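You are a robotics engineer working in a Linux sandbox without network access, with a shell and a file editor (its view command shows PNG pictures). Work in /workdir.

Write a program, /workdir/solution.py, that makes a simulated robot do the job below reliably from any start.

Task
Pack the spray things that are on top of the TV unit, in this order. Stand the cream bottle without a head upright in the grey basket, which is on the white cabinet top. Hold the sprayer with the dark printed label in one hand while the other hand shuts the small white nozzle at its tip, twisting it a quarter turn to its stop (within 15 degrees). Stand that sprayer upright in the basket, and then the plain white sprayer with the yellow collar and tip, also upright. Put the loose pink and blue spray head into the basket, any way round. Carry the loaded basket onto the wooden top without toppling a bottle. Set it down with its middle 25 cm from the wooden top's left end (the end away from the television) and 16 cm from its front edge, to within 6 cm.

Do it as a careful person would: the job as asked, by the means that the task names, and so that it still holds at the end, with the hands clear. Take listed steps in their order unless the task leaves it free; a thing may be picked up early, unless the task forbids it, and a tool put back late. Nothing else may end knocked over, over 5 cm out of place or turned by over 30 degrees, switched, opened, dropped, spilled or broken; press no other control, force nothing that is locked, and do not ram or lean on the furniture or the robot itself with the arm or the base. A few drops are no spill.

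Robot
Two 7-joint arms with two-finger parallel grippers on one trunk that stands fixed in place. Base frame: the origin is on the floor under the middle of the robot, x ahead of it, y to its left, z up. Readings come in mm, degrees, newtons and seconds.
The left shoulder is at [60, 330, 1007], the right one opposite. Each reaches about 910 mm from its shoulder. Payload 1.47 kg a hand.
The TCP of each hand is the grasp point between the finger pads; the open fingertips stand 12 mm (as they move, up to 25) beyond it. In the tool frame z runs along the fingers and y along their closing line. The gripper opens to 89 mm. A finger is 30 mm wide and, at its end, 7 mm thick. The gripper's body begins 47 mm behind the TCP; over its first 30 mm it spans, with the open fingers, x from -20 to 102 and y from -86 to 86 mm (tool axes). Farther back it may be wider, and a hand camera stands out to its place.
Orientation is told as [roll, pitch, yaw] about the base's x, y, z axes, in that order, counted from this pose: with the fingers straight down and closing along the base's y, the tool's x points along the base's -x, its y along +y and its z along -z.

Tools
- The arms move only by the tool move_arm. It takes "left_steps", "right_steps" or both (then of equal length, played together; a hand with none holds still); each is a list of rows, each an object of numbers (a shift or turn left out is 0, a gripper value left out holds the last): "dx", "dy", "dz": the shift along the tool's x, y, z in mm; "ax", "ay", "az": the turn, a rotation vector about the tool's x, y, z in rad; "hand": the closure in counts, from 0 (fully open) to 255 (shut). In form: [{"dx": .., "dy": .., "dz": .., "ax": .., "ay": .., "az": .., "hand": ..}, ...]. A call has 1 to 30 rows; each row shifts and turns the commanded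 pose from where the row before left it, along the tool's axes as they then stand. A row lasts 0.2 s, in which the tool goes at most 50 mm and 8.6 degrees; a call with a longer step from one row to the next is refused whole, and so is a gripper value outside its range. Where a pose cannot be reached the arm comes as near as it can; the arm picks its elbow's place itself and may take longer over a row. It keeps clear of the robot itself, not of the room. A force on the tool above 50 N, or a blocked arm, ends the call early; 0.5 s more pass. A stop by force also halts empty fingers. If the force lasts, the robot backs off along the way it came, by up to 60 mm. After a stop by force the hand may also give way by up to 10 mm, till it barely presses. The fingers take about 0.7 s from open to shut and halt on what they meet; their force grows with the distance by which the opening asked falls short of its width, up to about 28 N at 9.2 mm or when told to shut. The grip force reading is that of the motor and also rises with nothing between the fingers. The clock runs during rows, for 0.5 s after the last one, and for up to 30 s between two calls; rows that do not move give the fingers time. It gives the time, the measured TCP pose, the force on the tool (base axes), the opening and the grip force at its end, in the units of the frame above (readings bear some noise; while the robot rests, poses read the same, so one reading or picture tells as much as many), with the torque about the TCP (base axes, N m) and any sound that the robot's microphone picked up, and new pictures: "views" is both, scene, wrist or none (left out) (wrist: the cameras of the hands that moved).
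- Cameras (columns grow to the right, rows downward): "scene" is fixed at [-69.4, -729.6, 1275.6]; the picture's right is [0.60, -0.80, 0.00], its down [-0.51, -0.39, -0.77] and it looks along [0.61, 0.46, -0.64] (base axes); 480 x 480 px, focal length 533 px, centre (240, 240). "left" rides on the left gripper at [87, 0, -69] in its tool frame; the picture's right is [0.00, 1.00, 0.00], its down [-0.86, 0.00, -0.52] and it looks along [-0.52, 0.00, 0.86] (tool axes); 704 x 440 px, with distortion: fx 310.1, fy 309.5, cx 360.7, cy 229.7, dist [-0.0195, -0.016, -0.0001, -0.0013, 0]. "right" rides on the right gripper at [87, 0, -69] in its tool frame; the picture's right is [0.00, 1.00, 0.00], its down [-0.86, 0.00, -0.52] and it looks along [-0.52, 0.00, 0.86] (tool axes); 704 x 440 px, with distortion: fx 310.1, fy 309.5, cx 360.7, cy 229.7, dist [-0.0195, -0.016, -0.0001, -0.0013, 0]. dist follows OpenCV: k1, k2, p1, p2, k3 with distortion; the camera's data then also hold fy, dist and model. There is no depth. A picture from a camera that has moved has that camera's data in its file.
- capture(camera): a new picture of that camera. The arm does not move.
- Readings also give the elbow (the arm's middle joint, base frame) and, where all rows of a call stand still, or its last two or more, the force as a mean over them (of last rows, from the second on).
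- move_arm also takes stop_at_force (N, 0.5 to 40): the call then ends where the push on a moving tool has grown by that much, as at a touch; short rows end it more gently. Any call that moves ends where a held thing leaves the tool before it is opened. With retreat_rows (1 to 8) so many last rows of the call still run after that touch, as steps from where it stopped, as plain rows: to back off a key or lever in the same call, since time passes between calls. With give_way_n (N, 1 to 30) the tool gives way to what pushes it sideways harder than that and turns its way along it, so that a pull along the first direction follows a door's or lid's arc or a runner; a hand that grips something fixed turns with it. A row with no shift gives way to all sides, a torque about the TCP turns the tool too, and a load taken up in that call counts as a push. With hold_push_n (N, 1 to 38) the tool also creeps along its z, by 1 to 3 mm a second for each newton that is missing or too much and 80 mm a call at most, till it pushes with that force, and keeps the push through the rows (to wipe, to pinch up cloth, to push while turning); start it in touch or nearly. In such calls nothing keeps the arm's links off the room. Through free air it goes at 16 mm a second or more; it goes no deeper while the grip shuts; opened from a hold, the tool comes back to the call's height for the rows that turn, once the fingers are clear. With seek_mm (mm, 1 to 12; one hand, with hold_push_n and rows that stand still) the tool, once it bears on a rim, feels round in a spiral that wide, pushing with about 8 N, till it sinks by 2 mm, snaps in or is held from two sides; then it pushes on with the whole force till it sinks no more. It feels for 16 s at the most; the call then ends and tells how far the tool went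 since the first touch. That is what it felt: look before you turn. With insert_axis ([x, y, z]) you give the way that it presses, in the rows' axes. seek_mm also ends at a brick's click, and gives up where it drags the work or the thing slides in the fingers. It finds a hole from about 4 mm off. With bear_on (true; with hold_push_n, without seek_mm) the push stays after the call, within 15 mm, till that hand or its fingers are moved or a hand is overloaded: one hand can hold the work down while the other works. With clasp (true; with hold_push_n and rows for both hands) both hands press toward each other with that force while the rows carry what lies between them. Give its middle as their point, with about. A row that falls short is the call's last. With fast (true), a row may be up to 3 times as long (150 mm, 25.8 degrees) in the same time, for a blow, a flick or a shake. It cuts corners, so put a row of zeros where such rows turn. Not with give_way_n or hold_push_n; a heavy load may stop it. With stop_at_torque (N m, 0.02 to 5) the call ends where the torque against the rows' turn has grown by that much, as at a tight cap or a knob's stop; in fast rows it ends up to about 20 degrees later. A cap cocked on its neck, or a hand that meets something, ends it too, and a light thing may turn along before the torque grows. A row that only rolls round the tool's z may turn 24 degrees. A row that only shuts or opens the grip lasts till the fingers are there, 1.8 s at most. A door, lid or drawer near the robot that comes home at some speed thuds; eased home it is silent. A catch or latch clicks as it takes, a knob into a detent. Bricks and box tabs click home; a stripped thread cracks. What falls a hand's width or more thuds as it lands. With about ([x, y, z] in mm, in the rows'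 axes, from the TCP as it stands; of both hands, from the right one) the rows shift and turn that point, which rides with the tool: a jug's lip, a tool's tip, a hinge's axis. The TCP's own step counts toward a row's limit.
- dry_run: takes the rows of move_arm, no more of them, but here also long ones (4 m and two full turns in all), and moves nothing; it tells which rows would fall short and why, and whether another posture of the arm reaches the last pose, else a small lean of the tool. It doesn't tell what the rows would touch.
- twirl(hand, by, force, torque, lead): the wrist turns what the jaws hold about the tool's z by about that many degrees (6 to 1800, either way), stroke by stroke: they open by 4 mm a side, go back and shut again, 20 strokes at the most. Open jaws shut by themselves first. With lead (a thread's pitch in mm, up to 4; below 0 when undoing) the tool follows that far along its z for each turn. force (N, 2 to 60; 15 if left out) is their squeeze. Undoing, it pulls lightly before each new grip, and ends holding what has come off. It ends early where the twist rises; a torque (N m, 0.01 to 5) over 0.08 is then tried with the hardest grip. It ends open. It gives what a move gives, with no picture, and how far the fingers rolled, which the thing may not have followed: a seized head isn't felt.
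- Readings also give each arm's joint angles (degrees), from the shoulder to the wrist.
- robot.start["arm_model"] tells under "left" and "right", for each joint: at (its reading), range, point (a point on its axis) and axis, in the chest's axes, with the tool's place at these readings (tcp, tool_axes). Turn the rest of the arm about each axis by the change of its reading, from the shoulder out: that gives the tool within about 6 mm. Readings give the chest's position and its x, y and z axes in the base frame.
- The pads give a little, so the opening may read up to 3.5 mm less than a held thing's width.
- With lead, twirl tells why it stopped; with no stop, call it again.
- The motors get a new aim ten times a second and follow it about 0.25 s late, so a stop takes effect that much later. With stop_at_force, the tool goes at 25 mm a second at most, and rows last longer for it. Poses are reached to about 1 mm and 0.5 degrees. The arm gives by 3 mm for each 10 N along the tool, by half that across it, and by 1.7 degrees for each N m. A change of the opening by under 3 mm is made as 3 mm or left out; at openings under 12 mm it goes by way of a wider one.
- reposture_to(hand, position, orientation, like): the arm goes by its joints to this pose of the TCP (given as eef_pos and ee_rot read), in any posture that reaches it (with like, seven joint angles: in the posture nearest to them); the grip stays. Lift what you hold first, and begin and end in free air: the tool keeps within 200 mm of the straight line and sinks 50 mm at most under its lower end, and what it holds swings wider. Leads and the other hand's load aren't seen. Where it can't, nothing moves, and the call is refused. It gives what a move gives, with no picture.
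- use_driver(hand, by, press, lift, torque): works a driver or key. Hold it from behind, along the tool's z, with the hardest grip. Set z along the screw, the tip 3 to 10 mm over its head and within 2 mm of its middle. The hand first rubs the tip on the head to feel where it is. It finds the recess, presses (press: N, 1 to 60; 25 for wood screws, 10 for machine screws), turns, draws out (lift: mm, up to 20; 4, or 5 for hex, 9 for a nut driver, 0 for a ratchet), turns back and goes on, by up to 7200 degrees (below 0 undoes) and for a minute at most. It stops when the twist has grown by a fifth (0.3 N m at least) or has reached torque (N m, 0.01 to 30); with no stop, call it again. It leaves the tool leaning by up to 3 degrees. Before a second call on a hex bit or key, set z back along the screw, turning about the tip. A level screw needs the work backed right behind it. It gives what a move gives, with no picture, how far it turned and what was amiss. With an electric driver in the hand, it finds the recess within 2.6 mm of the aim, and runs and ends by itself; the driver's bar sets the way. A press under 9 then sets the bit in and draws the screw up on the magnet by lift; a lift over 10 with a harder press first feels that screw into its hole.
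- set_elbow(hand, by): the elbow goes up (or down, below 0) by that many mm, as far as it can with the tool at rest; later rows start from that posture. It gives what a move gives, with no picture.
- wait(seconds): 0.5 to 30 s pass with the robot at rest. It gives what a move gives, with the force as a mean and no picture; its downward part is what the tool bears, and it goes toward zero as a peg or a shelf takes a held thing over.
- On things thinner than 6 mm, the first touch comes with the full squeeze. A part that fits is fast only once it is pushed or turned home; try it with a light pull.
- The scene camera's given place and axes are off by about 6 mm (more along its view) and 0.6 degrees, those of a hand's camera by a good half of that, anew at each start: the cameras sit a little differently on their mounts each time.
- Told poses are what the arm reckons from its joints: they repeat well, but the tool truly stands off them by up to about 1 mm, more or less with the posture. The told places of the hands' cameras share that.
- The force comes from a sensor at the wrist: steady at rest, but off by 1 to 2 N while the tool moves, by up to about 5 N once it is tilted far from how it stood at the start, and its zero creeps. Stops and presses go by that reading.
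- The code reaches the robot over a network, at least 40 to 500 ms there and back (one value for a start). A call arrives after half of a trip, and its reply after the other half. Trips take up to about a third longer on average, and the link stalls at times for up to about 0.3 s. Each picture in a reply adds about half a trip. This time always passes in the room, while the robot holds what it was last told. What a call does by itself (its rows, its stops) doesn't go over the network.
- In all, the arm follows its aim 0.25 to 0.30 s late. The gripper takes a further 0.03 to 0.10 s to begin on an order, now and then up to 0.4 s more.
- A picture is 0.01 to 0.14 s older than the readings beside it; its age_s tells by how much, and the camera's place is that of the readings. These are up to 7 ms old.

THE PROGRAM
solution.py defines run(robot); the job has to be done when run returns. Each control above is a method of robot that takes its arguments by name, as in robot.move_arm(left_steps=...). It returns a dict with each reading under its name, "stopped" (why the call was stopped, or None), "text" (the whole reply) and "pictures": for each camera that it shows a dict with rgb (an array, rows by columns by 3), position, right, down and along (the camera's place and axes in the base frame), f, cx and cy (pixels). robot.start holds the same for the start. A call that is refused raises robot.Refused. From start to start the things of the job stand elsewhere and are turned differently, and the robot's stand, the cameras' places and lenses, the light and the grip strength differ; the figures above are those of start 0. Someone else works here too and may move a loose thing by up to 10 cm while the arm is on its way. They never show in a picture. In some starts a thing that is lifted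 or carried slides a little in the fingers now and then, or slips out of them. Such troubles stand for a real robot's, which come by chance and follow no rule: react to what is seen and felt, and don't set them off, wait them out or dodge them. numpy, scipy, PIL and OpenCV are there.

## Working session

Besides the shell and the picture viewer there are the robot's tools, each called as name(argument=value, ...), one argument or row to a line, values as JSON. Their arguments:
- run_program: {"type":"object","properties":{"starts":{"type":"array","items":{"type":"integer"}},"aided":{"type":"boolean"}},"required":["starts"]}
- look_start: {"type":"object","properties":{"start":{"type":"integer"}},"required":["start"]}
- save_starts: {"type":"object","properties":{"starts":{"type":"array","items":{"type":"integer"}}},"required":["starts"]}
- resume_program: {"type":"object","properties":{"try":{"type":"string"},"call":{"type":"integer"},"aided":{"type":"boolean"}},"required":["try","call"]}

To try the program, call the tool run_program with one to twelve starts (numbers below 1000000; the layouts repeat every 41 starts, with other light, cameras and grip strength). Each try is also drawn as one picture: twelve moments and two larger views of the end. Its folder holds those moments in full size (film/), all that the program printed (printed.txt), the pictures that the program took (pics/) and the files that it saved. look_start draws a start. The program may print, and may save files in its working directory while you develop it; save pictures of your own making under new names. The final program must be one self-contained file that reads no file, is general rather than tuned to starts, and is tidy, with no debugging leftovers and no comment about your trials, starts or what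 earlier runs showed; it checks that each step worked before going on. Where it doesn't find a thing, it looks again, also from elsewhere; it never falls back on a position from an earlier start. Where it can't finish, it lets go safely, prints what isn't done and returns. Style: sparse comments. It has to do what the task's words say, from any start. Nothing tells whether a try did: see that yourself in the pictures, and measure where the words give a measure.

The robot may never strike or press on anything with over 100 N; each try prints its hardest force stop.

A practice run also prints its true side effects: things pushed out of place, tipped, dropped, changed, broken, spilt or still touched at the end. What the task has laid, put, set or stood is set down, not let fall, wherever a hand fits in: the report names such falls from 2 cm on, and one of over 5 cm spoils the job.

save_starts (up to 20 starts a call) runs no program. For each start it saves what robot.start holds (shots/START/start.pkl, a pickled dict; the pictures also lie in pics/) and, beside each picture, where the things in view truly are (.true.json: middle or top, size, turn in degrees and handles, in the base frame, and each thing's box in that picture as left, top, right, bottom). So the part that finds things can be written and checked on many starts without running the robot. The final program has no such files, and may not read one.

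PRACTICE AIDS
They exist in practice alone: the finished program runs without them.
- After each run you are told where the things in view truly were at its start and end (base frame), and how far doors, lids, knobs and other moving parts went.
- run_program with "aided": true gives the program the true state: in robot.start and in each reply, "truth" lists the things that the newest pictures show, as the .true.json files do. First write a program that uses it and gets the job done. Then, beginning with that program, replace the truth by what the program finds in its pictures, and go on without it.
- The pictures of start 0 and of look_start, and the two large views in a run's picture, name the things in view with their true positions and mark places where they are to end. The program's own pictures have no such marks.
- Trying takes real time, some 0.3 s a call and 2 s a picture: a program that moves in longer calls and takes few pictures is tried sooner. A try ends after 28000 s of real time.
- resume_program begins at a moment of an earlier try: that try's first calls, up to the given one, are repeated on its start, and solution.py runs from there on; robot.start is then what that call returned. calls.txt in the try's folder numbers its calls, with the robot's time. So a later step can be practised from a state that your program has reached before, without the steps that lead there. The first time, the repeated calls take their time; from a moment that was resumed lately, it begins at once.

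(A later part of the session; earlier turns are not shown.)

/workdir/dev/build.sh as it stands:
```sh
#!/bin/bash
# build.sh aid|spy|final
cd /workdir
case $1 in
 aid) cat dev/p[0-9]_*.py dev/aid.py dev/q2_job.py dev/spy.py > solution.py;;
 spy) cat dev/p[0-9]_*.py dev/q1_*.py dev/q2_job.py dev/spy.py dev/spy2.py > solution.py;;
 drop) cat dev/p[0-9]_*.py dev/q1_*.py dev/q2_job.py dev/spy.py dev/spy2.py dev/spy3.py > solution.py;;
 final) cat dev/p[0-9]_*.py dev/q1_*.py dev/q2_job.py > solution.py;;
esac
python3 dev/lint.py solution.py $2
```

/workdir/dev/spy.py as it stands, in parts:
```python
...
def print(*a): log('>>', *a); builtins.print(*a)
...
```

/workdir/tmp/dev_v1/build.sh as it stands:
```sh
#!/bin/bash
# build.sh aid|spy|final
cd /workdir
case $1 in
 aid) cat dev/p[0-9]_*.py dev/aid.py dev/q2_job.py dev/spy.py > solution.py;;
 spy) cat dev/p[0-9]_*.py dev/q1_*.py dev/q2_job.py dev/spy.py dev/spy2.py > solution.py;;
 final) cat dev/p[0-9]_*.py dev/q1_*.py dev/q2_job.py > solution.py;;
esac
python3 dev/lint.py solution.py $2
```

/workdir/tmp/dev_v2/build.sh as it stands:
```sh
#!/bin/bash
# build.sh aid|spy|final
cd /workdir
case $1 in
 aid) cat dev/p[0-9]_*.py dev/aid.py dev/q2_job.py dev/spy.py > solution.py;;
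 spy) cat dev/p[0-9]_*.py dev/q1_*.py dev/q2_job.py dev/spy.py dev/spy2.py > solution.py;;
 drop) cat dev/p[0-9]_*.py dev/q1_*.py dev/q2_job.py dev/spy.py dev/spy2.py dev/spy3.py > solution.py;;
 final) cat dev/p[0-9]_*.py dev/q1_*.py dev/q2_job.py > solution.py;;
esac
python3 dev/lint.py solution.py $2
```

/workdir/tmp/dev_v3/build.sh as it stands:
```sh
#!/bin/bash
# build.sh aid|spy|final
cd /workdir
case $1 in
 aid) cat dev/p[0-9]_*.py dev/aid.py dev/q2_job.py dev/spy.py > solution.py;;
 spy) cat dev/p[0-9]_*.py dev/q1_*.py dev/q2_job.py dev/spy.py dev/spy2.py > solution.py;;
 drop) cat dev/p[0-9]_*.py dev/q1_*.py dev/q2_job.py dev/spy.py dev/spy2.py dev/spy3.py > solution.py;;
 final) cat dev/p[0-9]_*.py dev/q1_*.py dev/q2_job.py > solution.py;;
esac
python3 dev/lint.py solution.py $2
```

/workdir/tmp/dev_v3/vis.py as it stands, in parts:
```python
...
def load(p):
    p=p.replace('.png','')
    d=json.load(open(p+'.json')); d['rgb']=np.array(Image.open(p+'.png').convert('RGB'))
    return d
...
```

run_program(
  starts=[45,46,89,65,74,114,54,43],
  aided=true,
)

```text
start 45: the program ran to its end; ended at 378 s after 157 calls; force stops 0; side effects: none; picture: runs/027_start45/film.png
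truly, at the start (base frame, mm): spray bottle middle [471.0, -172.0, 519.0], turned 93.0 degrees; grey basket top [485.0, 117.0, 423.0], turned 90.0 degrees; garden sprayer middle [448.0, -320.0, 519.0], turned -90.0 degrees; triggerless white spray head nozzle middle [448.0, -271.0, 645.0], turned to 90.0 degrees (shut 0.0, open 90.0); triggerless sprayer middle [448.0, -490.0, 519.0], turned -90.0 degrees; pink and blue spray head middle [677.0, -101.0, 486.0], turned 7.0 degrees; basket middle [485.0, 117.0, 473.0], turned 90.0 degrees; wooden tv unit top top [560.0, -340.0, 442.0], turned -90.0 degrees; triggerless white spray head middle [448.0, -316.0, 550.0], turned -90.0 degrees; triggerless yellow-tipped spray head nozzle middle [448.0, -441.0, 645.0], turned to 90.0 degrees (shut 0.0, open 90.0); ceiling light switch middle [703.0, 82.0, 625.0], turned to 6.0 degrees (shut -6.0, open 6.0); wall lights switch middle [703.0, 51.0, 625.0], turned to 6.0 degrees (shut -6.0, open 6.0); tv light switch middle [703.0, 20.0, 625.0], turned to 6.0 degrees (shut -6.0, open 6.0); triggerless yellow-tipped spray head middle [448.0, -486.0, 550.0], turned -90.0 degrees
truly, at the end (base frame, mm): spray bottle middle [590.0, -296.0, 522.0], turned 143.0 degrees; grey basket top [553.0, -308.0, 445.0], turned 106.0 degrees; garden sprayer middle [487.0, -238.0, 522.0], turned -103.0 degrees; triggerless white spray head nozzle middle [498.0, -191.0, 648.0], turned to 0.0 degrees (shut 0.0, open 90.0); triggerless sprayer middle [538.0, -400.0, 522.0], turned 1.0 degrees; pink and blue spray head middle [609.0, -374.0, 538.0], turned 164.0 degrees; basket middle [553.0, -308.0, 495.0], turned 106.0 degrees; wooden tv unit top top [560.0, -340.0, 442.0], turned -90.0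 degrees; triggerless yellow-tipped spray head nozzle middle [490.0, -401.0, 648.0], turned to 90.0 degrees (shut 0.0, open 90.0); triggerless yellow-tipped spray head middle [534.0, -400.0, 553.0], turned 1.0 degrees; triggerless white spray head middle [487.0, -234.0, 553.0], turned -103.0 degrees; pink and blue spray head trigger middle [638.0, -382.0, 488.0], turned to -0.0 degrees (shut 0.0, open 20.0)
truly, parts that move: triggerless white spray head nozzle turns from 0 (shut) to 90 (open) degrees: 90 at the start, -0 to 90 on the way, 0 at the end; triggerless yellow-tipped spray head nozzle turns from 0 (shut) to 90 (open) degrees: 90 at the start, 90 to 90 on the way, 90 at the end; ceiling light switch turns from -6 (shut) to 6 (open) degrees: 6 at the start, 6 to 6 on the way, 6 at the end; wall lights switch turns from -6 (shut) to 6 (open) degrees: 6 at the start, 6 to 6 on the way, 6 at the end; tv light switch turns from -6 (shut) to 6 (open) degrees: 6 at the start, 6 to 6 on the way, 6 at the end; pink and blue spray head trigger turns from 0 (shut) to 20 (open) degrees: -0 at the start, -0 to -0 on the way, -0 at the end; pink and blue spray head nozzle turns from 0 (shut) to 90 (open) degrees: 90 at the start, 90 to 90 on the way, 90 at the end
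Setback: the pink and blue spray head is not where it was.
All done.

start 46: the program ran to its end; ended at 282 s after 149 calls; force stops 0; side effects: none; picture: runs/027_start46/film.png
truly, at the start (base frame, mm): spray bottle middle [534.0, -203.0, 519.0], turned -2.0 degrees; grey basket top [570.0, 61.0, 423.0], turned -90.0 degrees; garden sprayer middle [550.0, -327.0, 519.0], turned -90.0 degrees; triggerless white spray head nozzle middle [550.0, -278.0, 645.0], turned to 90.0 degrees (shut 0.0, open 90.0); triggerless sprayer middle [550.0, -497.0, 519.0], turned -90.0 degrees; pink and blue spray head middle [715.0, -149.0, 485.0], turned -1.0 degrees; basket middle [570.0, 61.0, 473.0], turned -90.0 degrees; wooden tv unit top top [610.0, -390.0, 442.0], turned -90.0 degrees; triggerless yellow-tipped spray head nozzle middle [550.0, -448.0, 645.0], turned to 90.0 degrees (shut 0.0, open 90.0); triggerless white spray head middle [550.0, -323.0, 550.0], turned -90.0 degrees; ceiling light switch middle [753.0, 33.0, 625.0], turned to 6.0 degrees (shut -6.0, open 6.0); wall lights switch middle [753.0, 2.0, 625.0], turned to 6.0 degrees (shut -6.0, open 6.0); tv light switch middle [753.0, -30.0, 625.0], turned to 6.0 degrees (shut -6.0, open 6.0); triggerless yellow-tipped spray head middle [550.0, -493.0, 550.0], turned -90.0 degrees
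truly, at the end (base frame, mm): spray bottle middle [648.0, -355.0, 522.0], turned 24.0 degrees; grey basket top [609.0, -354.0, 445.0], turned -91.0 degrees; garden sprayer middle [563.0, -271.0, 522.0], turned -120.0 degrees; triggerless white spray head nozzle middle [587.0, -229.0, 648.0], turned to 0.0 degrees (shut 0.0, open 90.0); triggerless sprayer middle [569.0, -437.0, 522.0], turned -30.0 degrees; pink and blue spray head middle [665.0, -464.0, 538.0], turned -61.0 degrees; basket middle [609.0, -354.0, 495.0], turned -91.0 degrees; wooden tv unit top top [610.0, -390.0, 442.0], turned -90.0 degrees; triggerless yellow-tipped spray head nozzle middle [527.0, -412.0, 648.0], turned to 90.0 degrees (shut 0.0, open 90.0); triggerless yellow-tipped spray head middle [565.0, -435.0, 553.0], turned -30.0 degrees; triggerless white spray head middle [565.0, -268.0, 553.0], turned -120.0 degrees
truly, parts that move: triggerless white spray head nozzle turns from 0 (shut) to 90 (open) degrees: 90 at the start, -0 to 90 on the way, 0 at the end; triggerless yellow-tipped spray head nozzle turns from 0 (shut) to 90 (open) degrees: 90 at the start, 90 to 90 on the way, 90 at the end; ceiling light switch turns from -6 (shut) to 6 (open) degrees: 6 at the start, 6 to 6 on the way, 6 at the end; wall lights switch turns from -6 (shut) to 6 (open) degrees: 6 at the start, 6 to 6 on the way, 6 at the end; tv light switch turns from -6 (shut) to 6 (open) degrees: 6 at the start, 6 to 6 on the way, 6 at the end; pink and blue spray head trigger turns from 0 (shut) to 20 (open) degrees: -0 at the start, -0 to -0 on the way, -0 at the end; pink and blue spray head nozzle turns from 0 (shut) to 90 (open) degrees: 90 at the start, 90 to 90 on the way, 90 at the end; left white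 drawer slides from 0 (shut) to 260 (open) mm: 0 at the start, 0 to 0 on the way, 0 at the end
All done.

start 89: the simulator could not run this start; take another

start 65: the program ran to its end; ended at 303 s after 161 calls; force stops 0; side effects: none; picture: runs/027_start65/film.png
truly, at the start (base frame, mm): spray bottle middle [473.0, -164.0, 519.0], turned 178.0 degrees; grey basket top [545.0, 108.0, 423.0], turned -96.0 degrees; garden sprayer middle [455.0, -320.0, 519.0], turned -90.0 degrees; triggerless white spray head nozzle middle [455.0, -271.0, 645.0], turned to 90.0 degrees (shut 0.0, open 90.0); triggerless sprayer middle [455.0, -490.0, 519.0], turned -90.0 degrees; pink and blue spray head middle [548.0, -181.0, 464.0], turned -171.0 degrees; basket middle [545.0, 108.0, 473.0], turned -96.0 degrees; wooden tv unit top top [560.0, -340.0, 442.0], turned -90.0 degrees; triggerless white spray head middle [455.0, -316.0, 550.0], turned -90.0 degrees; triggerless yellow-tipped spray head nozzle middle [455.0, -441.0, 645.0], turned to 90.0 degrees (shut 0.0, open 90.0); triggerless yellow-tipped spray head middle [455.0, -486.0, 550.0], turned -90.0 degrees; wall lights switch middle [703.0, 51.0, 625.0], turned to 6.0 degrees (shut -6.0, open 6.0); tv light switch middle [703.0, 20.0, 625.0], turned to 6.0 degrees (shut -6.0, open 6.0); ceiling light switch middle [703.0, 82.0, 625.0], turned to 6.0 degrees (shut -6.0, open 6.0); pink and blue spray head trigger middle [565.0, -126.0, 458.0], turned to -0.0 degrees (shut 0.0, open 20.0)
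truly, at the end (base frame, mm): spray bottle middle [520.0, -220.0, 522.0], turned -131.0 degrees; grey basket top [561.0, -308.0, 445.0], turned -90.0 degrees; garden sprayer middle [604.0, -306.0, 522.0], turned -128.0 degrees; triggerless white spray head nozzle middle [634.0, -268.0, 648.0], turned to 0.0 degrees (shut 0.0, open 90.0); triggerless sprayer middle [522.0, -391.0, 522.0], turned -9.0 degrees; pink and blue spray head middle [627.0, -402.0, 538.0], turned -25.0 degrees; basket middle [561.0, -308.0, 495.0], turned -90.0 degrees; wooden tv unit top top [560.0, -340.0, 442.0], turned -90.0 degrees; triggerless yellow-tipped spray head nozzle middle [474.0, -384.0, 648.0], turned to 90.0 degrees (shut 0.0, open 90.0); triggerless yellow-tipped spray head middle [518.0, -391.0, 553.0], turned -9.0 degrees; triggerless white spray head middle [606.0, -303.0, 553.0], turned -128.0 degrees; pink and blue spray head trigger middle [600.0, -390.0, 488.0], turned to -0.0 degrees (shut 0.0, open 20.0); pink and blue spray head nozzle middle [580.0, -380.0, 461.0], turned to 90.0 degrees (shut 0.0, open 90.0)
truly, parts that move: triggerless white spray head nozzle turns from 0 (shut) to 90 (open) degrees: 90 at the start, -0 to 90 on the way, 0 at the end; triggerless yellow-tipped spray head nozzle turns from 0 (shut) to 90 (open) degrees: 90 at the start, 90 to 90 on the way, 90 at the end; wall lights switch turns from -6 (shut) to 6 (open) degrees: 6 at the start, 6 to 6 on the way, 6 at the end; tv light switch turns from -6 (shut) to 6 (open) degrees: 6 at the start, 6 to 6 on the way, 6 at the end; ceiling light switch turns from -6 (shut) to 6 (open) degrees: 6 at the start, 6 to 6 on the way, 6 at the end; pink and blue spray head trigger turns from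 0 (shut) to 20 (open) degrees: -0 at the start, -0 to -0 on the way, -0 at the end; pink and blue spray head nozzle turns from 0 (shut) to 90 (open) degrees: 90 at the start, 90 to 90 on the way, 90 at the end; right white drawer slides from 0 (shut) to 260 (open) mm: 0 at the start, 0 to 0 on the way, 0 at the end
All done.

start 74: the simulator could not run this start; take another

start 114: the program ran to its end; ended at 288 s after 151 calls; force stops 0; side effects: none; picture: runs/027_start114/film.png
truly, at the start (base frame, mm): spray bottle middle [600.0, -274.0, 519.0], turned -90.0 degrees; grey basket top [550.0, 115.0, 423.0], turned 97.0 degrees; garden sprayer middle [600.0, -424.0, 519.0], turned -90.0 degrees; triggerless white spray head nozzle middle [600.0, -376.0, 645.0], turned to 90.0 degrees (shut 0.0, open 90.0); triggerless sprayer middle [600.0, -594.0, 519.0], turned -90.0 degrees; pink and blue spray head middle [724.0, 76.0, 451.0], turned -89.0 degrees; basket middle [550.0, 115.0, 473.0], turned 97.0 degrees; wooden tv unit top top [660.0, -340.0, 442.0], turned -90.0 degrees; wall lights switch middle [803.0, 51.0, 625.0], turned to 6.0 degrees (shut -6.0, open 6.0); tv light switch middle [803.0, 20.0, 625.0], turned to 6.0 degrees (shut -6.0, open 6.0); ceiling light switch middle [803.0, 82.0, 625.0], turned to 6.0 degrees (shut -6.0, open 6.0); pink and blue spray head nozzle middle [725.0, -2.0, 502.0], turned to 90.0 degrees (shut 0.0, open 90.0); triggerless white spray head middle [600.0, -420.0, 550.0], turned -90.0 degrees; pink and blue spray head trigger middle [725.0, 26.0, 480.0], turned to -0.0 degrees (shut 0.0, open 20.0); triggerless yellow-tipped spray head nozzle middle [600.0, -546.0, 645.0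], turned to 90.0 degrees (shut 0.0, open 90.0)
truly, at the end (base frame, mm): spray bottle middle [703.0, -301.0, 522.0], turned -47.0 degrees; grey basket top [663.0, -299.0, 445.0], turned 90.0 degrees; garden sprayer middle [617.0, -216.0, 522.0], turned -127.0 degrees; triggerless white spray head nozzle middle [646.0, -177.0, 648.0], turned to 0.0 degrees (shut 0.0, open 90.0); triggerless sprayer middle [621.0, -382.0, 522.0], turned -22.0 degrees; pink and blue spray head middle [673.0, -260.0, 476.0], turned 53.0 degrees; basket middle [663.0, -299.0, 495.0], turned 90.0 degrees; wooden tv unit top top [660.0, -340.0, 442.0], turned -90.0 degrees; triggerless yellow-tipped spray head nozzle middle [576.0, -364.0, 648.0], turned to 90.0 degrees (shut 0.0, open 90.0); triggerless yellow-tipped spray head middle [617.0, -380.0, 553.0], turned -22.0 degrees; triggerless white spray head middle [619.0, -213.0, 553.0], turned -127.0 degrees
truly, parts that move: triggerless white spray head nozzle turns from 0 (shut) to 90 (open) degrees: 90 at the start, -0 to 90 on the way, 0 at the end; wall lights switch turns from -6 (shut) to 6 (open) degrees: 6 at the start, 6 to 6 on the way, 6 at the end; tv light switch turns from -6 (shut) to 6 (open) degrees: 6 at the start, 6 to 6 on the way, 6 at the end; ceiling light switch turns from -6 (shut) to 6 (open) degrees: 6 at the start, 6 to 6 on the way, 6 at the end; pink and blue spray head nozzle turns from 0 (shut) to 90 (open) degrees: 90 at the start, 89.9 to 90 on the way, 90 at the end; pink and blue spray head trigger turns from 0 (shut) to 20 (open) degrees: -0 at the start, -0 to -0 on the way, -0 at the end; triggerless yellow-tipped spray head nozzle turns from 0 (shut) to 90 (open) degrees: 90 at the start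, 90 to 90 on the way, 90 at the end; left white drawer slides from 0 (shut) to 260 (open) mm: 0 at the start, 0 to 0 on the way, 0 at the end
Setback: the basket is not where it was.
Setback: the basket is not where it was.
All done.

start 54: the program ran to its end; ended at 340 s after 159 calls; force stops 0; side effects: none; picture: runs/027_start54/film.png
truly, at the start (base frame, mm): spray bottle middle [600.0, -212.0, 519.0], turned -90.0 degrees; grey basket top [623.0, 177.0, 423.0], turned -16.0 degrees; garden sprayer middle [600.0, -362.0, 519.0], turned -90.0 degrees; triggerless white spray head nozzle middle [600.0, -313.0, 645.0], turned to 90.0 degrees (shut 0.0, open 90.0); triggerless sprayer middle [600.0, -532.0, 519.0], turned -90.0 degrees; pink and blue spray head middle [726.0, 14.0, 533.0], turned 98.0 degrees; basket middle [623.0, 177.0, 473.0], turned -16.0 degrees; wooden tv unit top top [660.0, -290.0, 442.0], turned -90.0 degrees; triggerless yellow-tipped spray head nozzle middle [600.0, -483.0, 645.0], turned to 90.0 degrees (shut 0.0, open 90.0); triggerless white spray head middle [600.0, -358.0, 550.0], turned -90.0 degrees; triggerless yellow-tipped spray head middle [600.0, -528.0, 550.0], turned -90.0 degrees; tv light switch middle [803.0, 70.0, 625.0], turned to 6.0 degrees (shut -6.0, open 6.0); wall lights switch middle [803.0, 102.0, 625.0], turned to 6.0 degrees (shut -6.0, open 6.0); ceiling light switch middle [803.0, 133.0, 625.0], turned to 6.0 degrees (shut -6.0, open 6.0); pink and blue spray head trigger middle [729.0, -21.0, 488.0], turned to -0.0 degrees (shut 0.0, open 20.0)
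truly, at the end (base frame, mm): spray bottle middle [684.0, -234.0, 522.0], turned -117.0 degrees; grey basket top [641.0, -245.0, 445.0], turned -75.0 degrees; garden sprayer middle [622.0, -337.0, 522.0], turned 167.0 degrees; triggerless white spray head nozzle middle [669.0, -348.0, 648.0], turned to 0.0 degrees (shut 0.0, open 90.0); triggerless sprayer middle [575.0, -180.0, 522.0], turned -148.0 degrees; pink and blue spray head middle [676.0, -147.0, 538.0], turned -29.0 degrees; basket middle [641.0, -245.0, 495.0], turned -75.0 degrees; wooden tv unit top top [660.0, -290.0, 442.0], turned -90.0 degrees; triggerless white spray head middle [625.0, -338.0, 553.0], turned 167.0 degrees; triggerless yellow-tipped spray head middle [578.0, -178.0, 553.0], turned -148.0 degrees; triggerless yellow-tipped spray head nozzle middle [616.0, -154.0, 648.0], turned to 90.0 degrees (shut 0.0, open 90.0)
truly, parts that move: triggerless white spray head nozzle turns from 0 (shut) to 90 (open) degrees: 90 at the start, -0 to 90 on the way, 0 at the end; triggerless yellow-tipped spray head nozzle turns from 0 (shut) to 90 (open) degrees: 90 at the start, 90 to 90 on the way, 90 at the end; tv light switch turns from -6 (shut) to 6 (open) degrees: 6 at the start, 6 to 6 on the way, 6 at the end; wall lights switch turns from -6 (shut) to 6 (open) degrees: 6 at the start, 6 to 6 on the way, 6 at the end; ceiling light switch turns from -6 (shut) to 6 (open) degrees: 6 at the start, 6 to 6 on the way, 6 at the end; pink and blue spray head trigger turns from 0 (shut) to 20 (open) degrees: -0 at the start, -0 to -0 on the way, -0 at the end; pink and blue spray head nozzle turns from 0 (shut) to 90 (open) degrees: 90 at the start, 90 to 90 on the way, 90 at the end; right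 white drawer slides from 0 (shut) to 260 (open) mm: 0 at the start, 0 to 0 on the way, 0 at the end
All done.

start 43: the program ran to its end; ended at 345 s after 175 calls; force stops 0; side effects: none; picture: runs/027_start43/film.png
truly, at the start (base frame, mm): spray bottle middle [500.0, -223.0, 519.0], turned -90.0 degrees; grey basket top [491.0, 114.0, 423.0], turned 155.0 degrees; garden sprayer middle [500.0, -373.0, 519.0], turned -90.0 degrees; triggerless white spray head nozzle middle [500.0, -324.0, 645.0], turned to 90.0 degrees (shut 0.0, open 90.0); triggerless sprayer middle [500.0, -543.0, 519.0], turned -90.0 degrees; pink and blue spray head middle [637.0, 10.0, 514.0], turned 88.0 degrees; basket middle [491.0, 114.0, 473.0], turned 155.0 degrees; wooden tv unit top top [560.0, -340.0, 442.0], turned -90.0 degrees; wall lights switch middle [703.0, 51.0, 625.0], turned to 6.0 degrees (shut -6.0, open 6.0); ceiling light switch middle [703.0, 82.0, 625.0], turned to 6.0 degrees (shut -6.0, open 6.0); tv light switch middle [703.0, 20.0, 625.0], turned to 6.0 degrees (shut -6.0, open 6.0); triggerless yellow-tipped spray head nozzle middle [500.0, -494.0, 645.0], turned to 90.0 degrees (shut 0.0, open 90.0); triggerless white spray head middle [500.0, -369.0, 550.0], turned -90.0 degrees; triggerless yellow-tipped spray head middle [500.0, -539.0, 550.0], turned -90.0 degrees; pink and blue spray head trigger middle [636.0, -29.0, 471.0], turned to -0.0 degrees (shut 0.0, open 20.0); pink and blue spray head nozzle middle [634.0, -57.0, 449.0], turned to 90.0 degrees (shut 0.0, open 90.0)
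truly, at the end (base frame, mm): spray bottle middle [603.0, -306.0, 522.0], turned -124.0 degrees; grey basket top [561.0, -307.0, 445.0], turned 90.0 degrees; garden sprayer middle [516.0, -392.0, 522.0], turned 177.0 degrees; triggerless white spray head nozzle middle [565.0, -395.0, 648.0], turned to 0.0 degrees (shut 0.0, open 90.0); triggerless sprayer middle [515.0, -223.0, 522.0], turned -65.0 degrees; pink and blue spray head middle [601.0, -209.0, 538.0], turned 115.0 degrees; basket middle [561.0, -307.0, 495.0], turned 90.0 degrees; wooden tv unit top top [560.0, -340.0, 442.0], turned -90.0 degrees; triggerless white spray head middle [520.0, -392.0, 553.0], turned 177.0 degrees; triggerless yellow-tipped spray head nozzle middle [495.0, -179.0, 648.0], turned to 90.0 degrees (shut 0.0, open 90.0); triggerless yellow-tipped spray head middle [514.0, -219.0, 553.0], turned -65.0 degrees
truly, parts that move: triggerless white spray head nozzle turns from 0 (shut) to 90 (open) degrees: 90 at the start, -0 to 90 on the way, 0 at the end; wall lights switch turns from -6 (shut) to 6 (open) degrees: 6 at the start, 6 to 6 on the way, 6 at the end; ceiling light switch turns from -6 (shut) to 6 (open) degrees: 6 at the start, 6 to 6 on the way, 6 at the end; tv light switch turns from -6 (shut) to 6 (open) degrees: 6 at the start, 6 to 6 on the way, 6 at the end; triggerless yellow-tipped spray head nozzle turns from 0 (shut) to 90 (open) degrees: 90 at the start, 90 to 90 on the way, 90 at the end; pink and blue spray head trigger turns from 0 (shut) to 20 (open) degrees: -0 at the start, -0 to -0 on the way, -0 at the end; pink and blue spray head nozzle turns from 0 (shut) to 90 (open) degrees: 90 at the start, 90 to 90 on the way, 90 at the end; right white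 drawer slides from 0 (shut) to 260 (open) mm: 0 at the start, 0 to 0 on the way, 0 at the end
Setback: the left arm was refused a move: it found no way there; nothing moved.
Setback: the hand did not close well on the pink and blue spray head.
All done.
```

```bash
cd /workdir && ls -d runs/027* runs/023*; free -m; for s in 45 46 65 114 54 43; do echo == $s; grep -E "BOTH|close_on/shut.* o 3\.|cpu|>>" runs/027_start$s/log.txt | grep -v "lower" | sed -E 's/  */ /g; s/(deliver|plan_pick).move_basket.glide_together//; s/spy_close.close_on.//' | cut -c1-130; done
```

```text
runs/023_start104
runs/023_start121
runs/023_start13
runs/023_start24
runs/023_start32
runs/023_start33
runs/023_start99
runs/027_start114
runs/027_start43
runs/027_start45
runs/027_start46
runs/027_start54
runs/027_start65
               total        used        free      shared  buff/cache   available
Mem:            3984         359        3551          13         302        3625
Swap:              0           0           0
== 45
>> Setback: the pink and blue spray head is not where it was.
143 t342 r shut [487.7 -48. 503. ] F [ 0.3 -3.6 -0.1] o 3.9 
144 t344 BOTH  [485.4 278.6 558.9] F [-0.5 3.8 -2.2] o 6.4 [487.2 -48.4 548.1] F [ 0.9 -3.8 -0.8] o 3.9 
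145 t351 BOTH  [489.4 -95.8 563.5] F [-0.5 3.7 -3.4] o 6.4 [ 579.5 -409.5 547.9] F [ 0.7 -4.3 -0.3] o 3.9 
146 t353 BOTH  [ 505.6 -147.7 563.7] F [-0.6 4.3 -2.8] o 6.4 [ 598.4 -460.7 548.1] F [ 1. -4.3 -0.5] o 3.9 
>> All done.
cpu 59.120642266000004 MB 434
== 46
138 t258 r shut [455.3 68.8 484.7] F [0. 0.5 0. ] o 3.2 
>> All done.
cpu 50.503335424999996 MB 439
== 65
147 t273 r shut [537.3 -56. 502.2] F [ 0. -3.3 0.5] o 3.3 
148 t275 BOTH  [570.4 265.7 550.1] F [ 0.4 3.3 -2.6] o 4.4 [537.4 -56. 548.4] F [-0.1 -3.2 -0.6] o 3.3 
149 t281 BOTH  [562.1 -92.3 553.6] F [ 1.4 3.5 -3.9] o 4.4 [ 564.8 -415.5 545.9] F [-1.4 -3.1 0.5] o 3.3 
150 t283 BOTH  [ 565.5 -143.2 553.3] F [ 2.2 3.5 -3.5] o 4.4 [ 569.7 -466.4 545.5] F [-1.3 -3. 0.4] o 3.3 
>> All done.
cpu 54.949641973999995 MB 434
== 114
>> Setback: the basket is not where it was.
>> Setback: the basket is not where it was.
140 t264 r shut [436.9 105.8 484. ] F [-0.4 -0.3 0.5] o 3.1 
>> All done.
cpu 52.126243804000005 MB 432
== 54
144 t303 r shut [600.2 67.7 484.7] F [ 0.7 -2.6 0.7] o 3.1 
145 t305 BOTH  [468.7 222.1 560.1] F [ 0.3 1.9 -3. ] o 6.0 [599.2 67.8 530.9] F [ 0. -2.4 -0.4] o 3.1 
146 t312 BOTH  [546.9 -3.8 560.6] F [ 2.1 1.8 -3.5] o 6.0 [ 506.3 -201.2 530.9] F [-1.7 -1.9 0.3] o 3.1 
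147 t315 BOTH  [596.5 -86.8 561.6] F [ 2.4 2.1 -4.2] o 6.5 [ 532. -277.5 530.6] F [-2.1 -1.7 0.7] o 3.1 
>> All done.
cpu 51.773515152 MB 431
== 43
>> Setback: the left arm was refused a move: it found no way there; nothing moved.
>> Setback: the hand did not close well on the pink and blue spray head.
164 t323 r shut [428. 18.9 484.2] F [-0.1 0.5 0.2] o 3.2 
>> All done.
cpu 71.54204125199999 MB 431
```

```bash
cd /workdir && cat > tmp/k8.py <<'EOF'
import pickle,numpy as np,sys,re
for run in sys.argv[1:]:
    O=pickle.load(open(f'runs/{run}/obs.pkl','rb')); last=None; out=[]
    for o in O:
        T=o['truth']
        if 'basket' in T and T['basket']['centre'][2]<700:
            cur=(T['basket']['centre'][:2],T['basket']['yaw'])
            if last is None or np.abs(np.subtract(cur[0],last[0])).max()>1.5 or abs(cur[1]-last[1])>0.9:
                out.append('%d:%d,%d/%d'%(o['n'],*cur[0],cur[1]))
            last=cur
    print(run,*out)
EOF
python3 tmp/k8.py 027_start{45,65,54,46,114,43}; for s in 45 65 54 46 114 43; do echo == $s; sed -n '/PLAN the basket/,$p' runs/027_start$s/log.txt | grep -E "PLAN|shut|lower/glide_tog|>>|move_basket/glide" | grep -v "deliver/move_basket/glide_together.*F.*F" | sed -E 's/  */ /g; s/(deliver|plan_pick).move_basket.glide_together//; s/spy_close.close_on.//; s/move_basket.lower.glide_together/LOW/; s/stopped in.*//; s/goal.*//' | cut -c1-130; done
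```

```text
027_start45 0:485,117/90 138:485,112/89 153:553,-308/106
027_start65 0:545,108/-96 142:545,101/-96 157:561,-308/-90
027_start54 0:623,177/-16 117:623,179/-15 139:627,177/-16 154:641,-245/-75
027_start46 0:570,61/-90 146:609,-354/-91
027_start114 0:550,115/97 148:663,-299/90
027_start43 0:491,114/155 144:485,119/155 171:561,-307/90
== 45
PLAN the basket left w 3.2 cost 5.5 heading -139 tilt 20 
135 t325 l shut [485.4 276.1 514.7] F [0.4 1.2 0.2] o 5.9 
PLAN the basket right w 3.2 cost 5.5 heading 39 tilt 20 
143 t342 r shut [487.7 -48. 503. ] F [ 0.3 -3.6 -0.1] o 3.9 
147 t357 BOTH LOW [ 506.1 -149. 536.6] F [-0.1 2. -2.3] o 5.9 [ 599.9 -461.8 523.2] F [ 0.6 -2.3 -0.8] o 3.9 
148 t358 BOTH LOW [ 507.5 -150.4 536.2] F [0.1 2. 0.1] o 5.9 [ 601.6 -463.4 523.1] F [-0.9 -1.1 1.6] o 3.9 
>> All done.
== 65
PLAN the basket left w 3.2 cost 3.1 heading -47 tilt 20 
139 t260 l shut [569. 263.7 504.3] F [0.3 0.3 0.1] o 4.4 
PLAN the basket right w 3.2 cost 3.1 heading 34 tilt 20 
147 t273 r shut [537.3 -56. 502.2] F [ 0. -3.3 0.5] o 3.3 
151 t286 BOTH LOW [ 566.8 -144.5 524. ] F [-0.8 2.1 3.1] o 4.4 [ 570. -467.3 512.5] F [-0.8 -0.5 0.4] o 3.3 
152 t287 BOTH LOW [ 567.2 -144.8 524.2] F [0. 1. 1.4] o 4.4 [ 570.2 -467.6 509.5] F [-0.5 0.1 1. ] o 3.3 
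>> All done.
== 54
PLAN the basket left w 3.2 cost 8.5 heading -15 tilt 13 
136 t286 l shut [469.9 221.8 513.4] F [0.8 0.1 0. ] o 6.0 
PLAN the basket right w 3.2 cost 8.5 heading 74 tilt 13 
144 t303 r shut [600.2 67.7 484.7] F [ 0.7 -2.6 0.7] o 3.1 
148 t318 BOTH LOW [597.6 -87.4 535.8] F [ 2.1 0.7 -3. ] o 6.0 [ 533.1 -278.1 505.5] F [-1.8 -1.4 1.5] o 3.1 
149 t319 BOTH LOW [597.5 -87.5 535.2] F [ 2.1 0.7 -3.2] o 6.5 [ 533.1 -278.3 505.6] F [-2.1 -1.4 1.5] o 3.1 
>> All done.
== 46
PLAN the basket right w 3.2 cost 14.0 heading 0 tilt 13 
138 t258 r shut [455.3 68.8 484.7] F [0. 0.5 0. ] o 3.2 
139 t260 r  [455.6 68.9 531. ] F [ 0.1 0.2 -3.5] o 3.2 
140 t267 r  [ 486.6 -293.8 530. ] F [ 0.1 0.5 -3.4] o 3.2 
141 t268 r  [ 492.4 -344.8 529.6] F [ 0. 0.4 -3.4] o 3.2 
142 t271 r LOW [ 492.9 -345.4 506.9] F [-0.3 0.4 -2.2] o 3.2 
143 t272 r LOW [ 492.7 -345.1 506.9] F [ 0. 0.5 -2.5] o 3.2 
>> All done.
== 114
PLAN the basket left w 3.2 cost 10.2 heading -14 tilt 32 
>> Setback: the basket is not where it was.
PLAN the basket left w 3.2 cost 11.7 heading -60 tilt 32 
>> Setback: the basket is not where it was.
PLAN the basket right w 3.2 cost 14.0 heading 6 tilt 13 
140 t264 r shut [436.9 105.8 484. ] F [-0.4 -0.3 0.5] o 3.1 
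141 t266 r  [436.6 105.4 530. ] F [ 0.1 -0.4 -3.1] o 3.1 
142 t272 r  [ 532.3 -243.2 531. ] F [ 0.5 0. -2.9] o 3.1 
143 t274 r  [ 546.6 -293.9 531.6] F [ 0.5 0. -3.1] o 3.1 
144 t277 r LOW [ 547. -294.4 505.7] F [ 0.6 -0.6 -2.3] o 3.1 
145 t278 r LOW [ 546.5 -294.9 505.9] F [ 0.8 0.4 -2.8] o 3.1 
>> All done.
== 43
PLAN the basket right w 3.2 cost 15.0 heading 65 tilt 13 
164 t323 r shut [428. 18.9 484.2] F [-0.1 0.5 0.2] o 3.2 
165 t325 r  [427.8 17.8 531. ] F [ 0.1 0.9 -3.3] o 3.2 
166 t332 r  [ 444.5 -297.9 528.6] F [ 0. 1.2 -3.3] o 3.2 
167 t334 r LOW [ 445.2 -298.7 506.3] F [ 0.1 0.8 -2.5] o 3.2 
168 t335 r LOW [ 444.8 -298.8 506.2] F [-0.2 0.9 -2.4] o 3.2 
>> All done.
```

```bash
cd /workdir && dev/build.sh final -u; wc solution.py; for f in dev/p[0-9]_*.py dev/q[12]_*.py; do awk -v f=$f 'length>120{print f":"FNR": "$0}' $f; done; grep -n "#" solution.py | grep -v "# ------" | cut -c1-160
```

```text
no such attribute: set()
long lines: [204, 219, 239, 481, 593, 618, 700, 838, 1017, 1041, 1147, 1286, 1331, 1357, 1430, 1441, 1519, 1773, 1908, 2077, 2094]
  2116  12007 103543 solution.py
dev/p2_kin.py:47:             step = drift + (J @ np.linalg.solve(np.swapaxes(J, 1, 2) @ J + 4e-4 * np.eye(6), residue[..., None]))[..., 0]
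dev/p2_kin.py:62:         q[:, 1] = 80 + np.degrees(np.arctan2(drop, out) - np.arccos((upper**2 + span**2 - fore**2) / (2 * upper * span)))
dev/p2_kin.py:82:         return (cramp**2).sum(1) + stretch**2 + (q[:, 2] / 80) ** 2 + (q[:, 4] / 110) ** 2 + np.where(q[:, 3] < 36, np.inf, 0)
dev/p4_view.py:82:         """How well edges follow the short lines from points to ahead; with a hue, more where it rises on their right."""
dev/p5_find.py:46:                 total += (np.clip(step / 0.3, -1, 1) * view.read("visible", inner) * view.read("visible", outer)).mean(1)
dev/p6_scene.py:18: ROBOT = [((-FAR, -FAR, 660), (175, FAR, 745)), ((-FAR, 240, 660), (145, 420, 1080)), ((-FAR, -420, 660), (145, -240, 1080))]
dev/p6_scene.py:100:         return self.room.apply(grid(np.arange(CABINET_FRONT, WALL, step), np.arange(CABINET_RIGHT, CABINET_LEFT, step), [0]))
dev/p7_arm.py:101:             if not reached[0] or min(self.scene.gap(placed(stop, spheres), skip), *self.scene.gap(self.links(q)[1])) < 0:
dev/p7_arm.py:280:         stopped = leader.call("move_arm", **{key: each[first:first + 30] for key, each in rows.items()}, **stops)["stopped"]
dev/p8_plan.py:17:         gap = np.min([(shape.distance(tools.shifted(-back * ways).apply(self.spheres[:, :3])) - self.spheres[:, 3]).min(1)
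dev/p8_plan.py:123:     inside = basket.local(np.array([scene.poses[each].p for each in scene.contents() if each in BOTTLES and each != name]
dev/p8_plan.py:262:     stations = scene.room @ level(grid([30, 80, 130], [-60, -140, -220], side * np.array([50, 70, 90, 110])), WOOD_TOP + 45)
dev/p8_plan.py:307:             costs = np.minimum(costs, way.cost[k] + crowding(scene.gap(placed(basket @ goals.inverse, swept), others), 8, 30))
dev/p8_plan.py:333:         stops = [hover, tools, *(pose @ grips.tools for pose in path[::2]), *grips.stops(scene, BASKET, goal, index)[3::-3]]
dev/p9_things.py:56:     spread, swings = ([6, 2, 6, 8, 12, 8], [0, -24, 24]) if name == SPRAY_HEAD else ([4, 1.2, 4, 1.5, 6, 3], [0, -12, 12])
dev/p9_things.py:67:     pose, quality = max((fit(scene, name, start, views, pads, spread, sigmas) for start in starts), key=lambda each: each[1])
dev/p9_things.py:145:         return next((each for each in likely_bodies(scene, name, views, spots, True, 3) if each[1] > best[1] + 0.1), best)
dev/q1_lookout.py:162:         moved = [each for each in moved if each not in self.doubts or shift(each, self.doubts[each], poses[each]) > SLACK]
dev/q2_job.py:98:             hover, near, halfway, tool, *rising = grips.stops(self.scene, name, self.scene.poses[name], plan.index, plan.sway)
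dev/q2_job.py:267:             halfway = plan_carry(self.arms, grips, scene.room @ level(grid([80], [190], [0, 90, 180, 270]), CABINET_TOP), 6)
dev/q2_job.py:284:         return left + ["shutting the nozzle"] * (not self.nozzle_shut) + ["carrying the basket"] * (not self.delivered())
1082:    # A sprayer's head would hook the fingers on a slanting way out.
1433:        # The loose head may also roll about its round tube or collar.
1554:        # A label's print may look pink too, so what lies behind a bottle does not count.
1728:            # One sprayer may have been taken for the other, so both are sought anew.
1745:            # A basket that was pushed along one of its sides still matches fairly well.
2076:            # The hands do not span the whole way with ease, so the basket first comes nearer along the cabinet.
```

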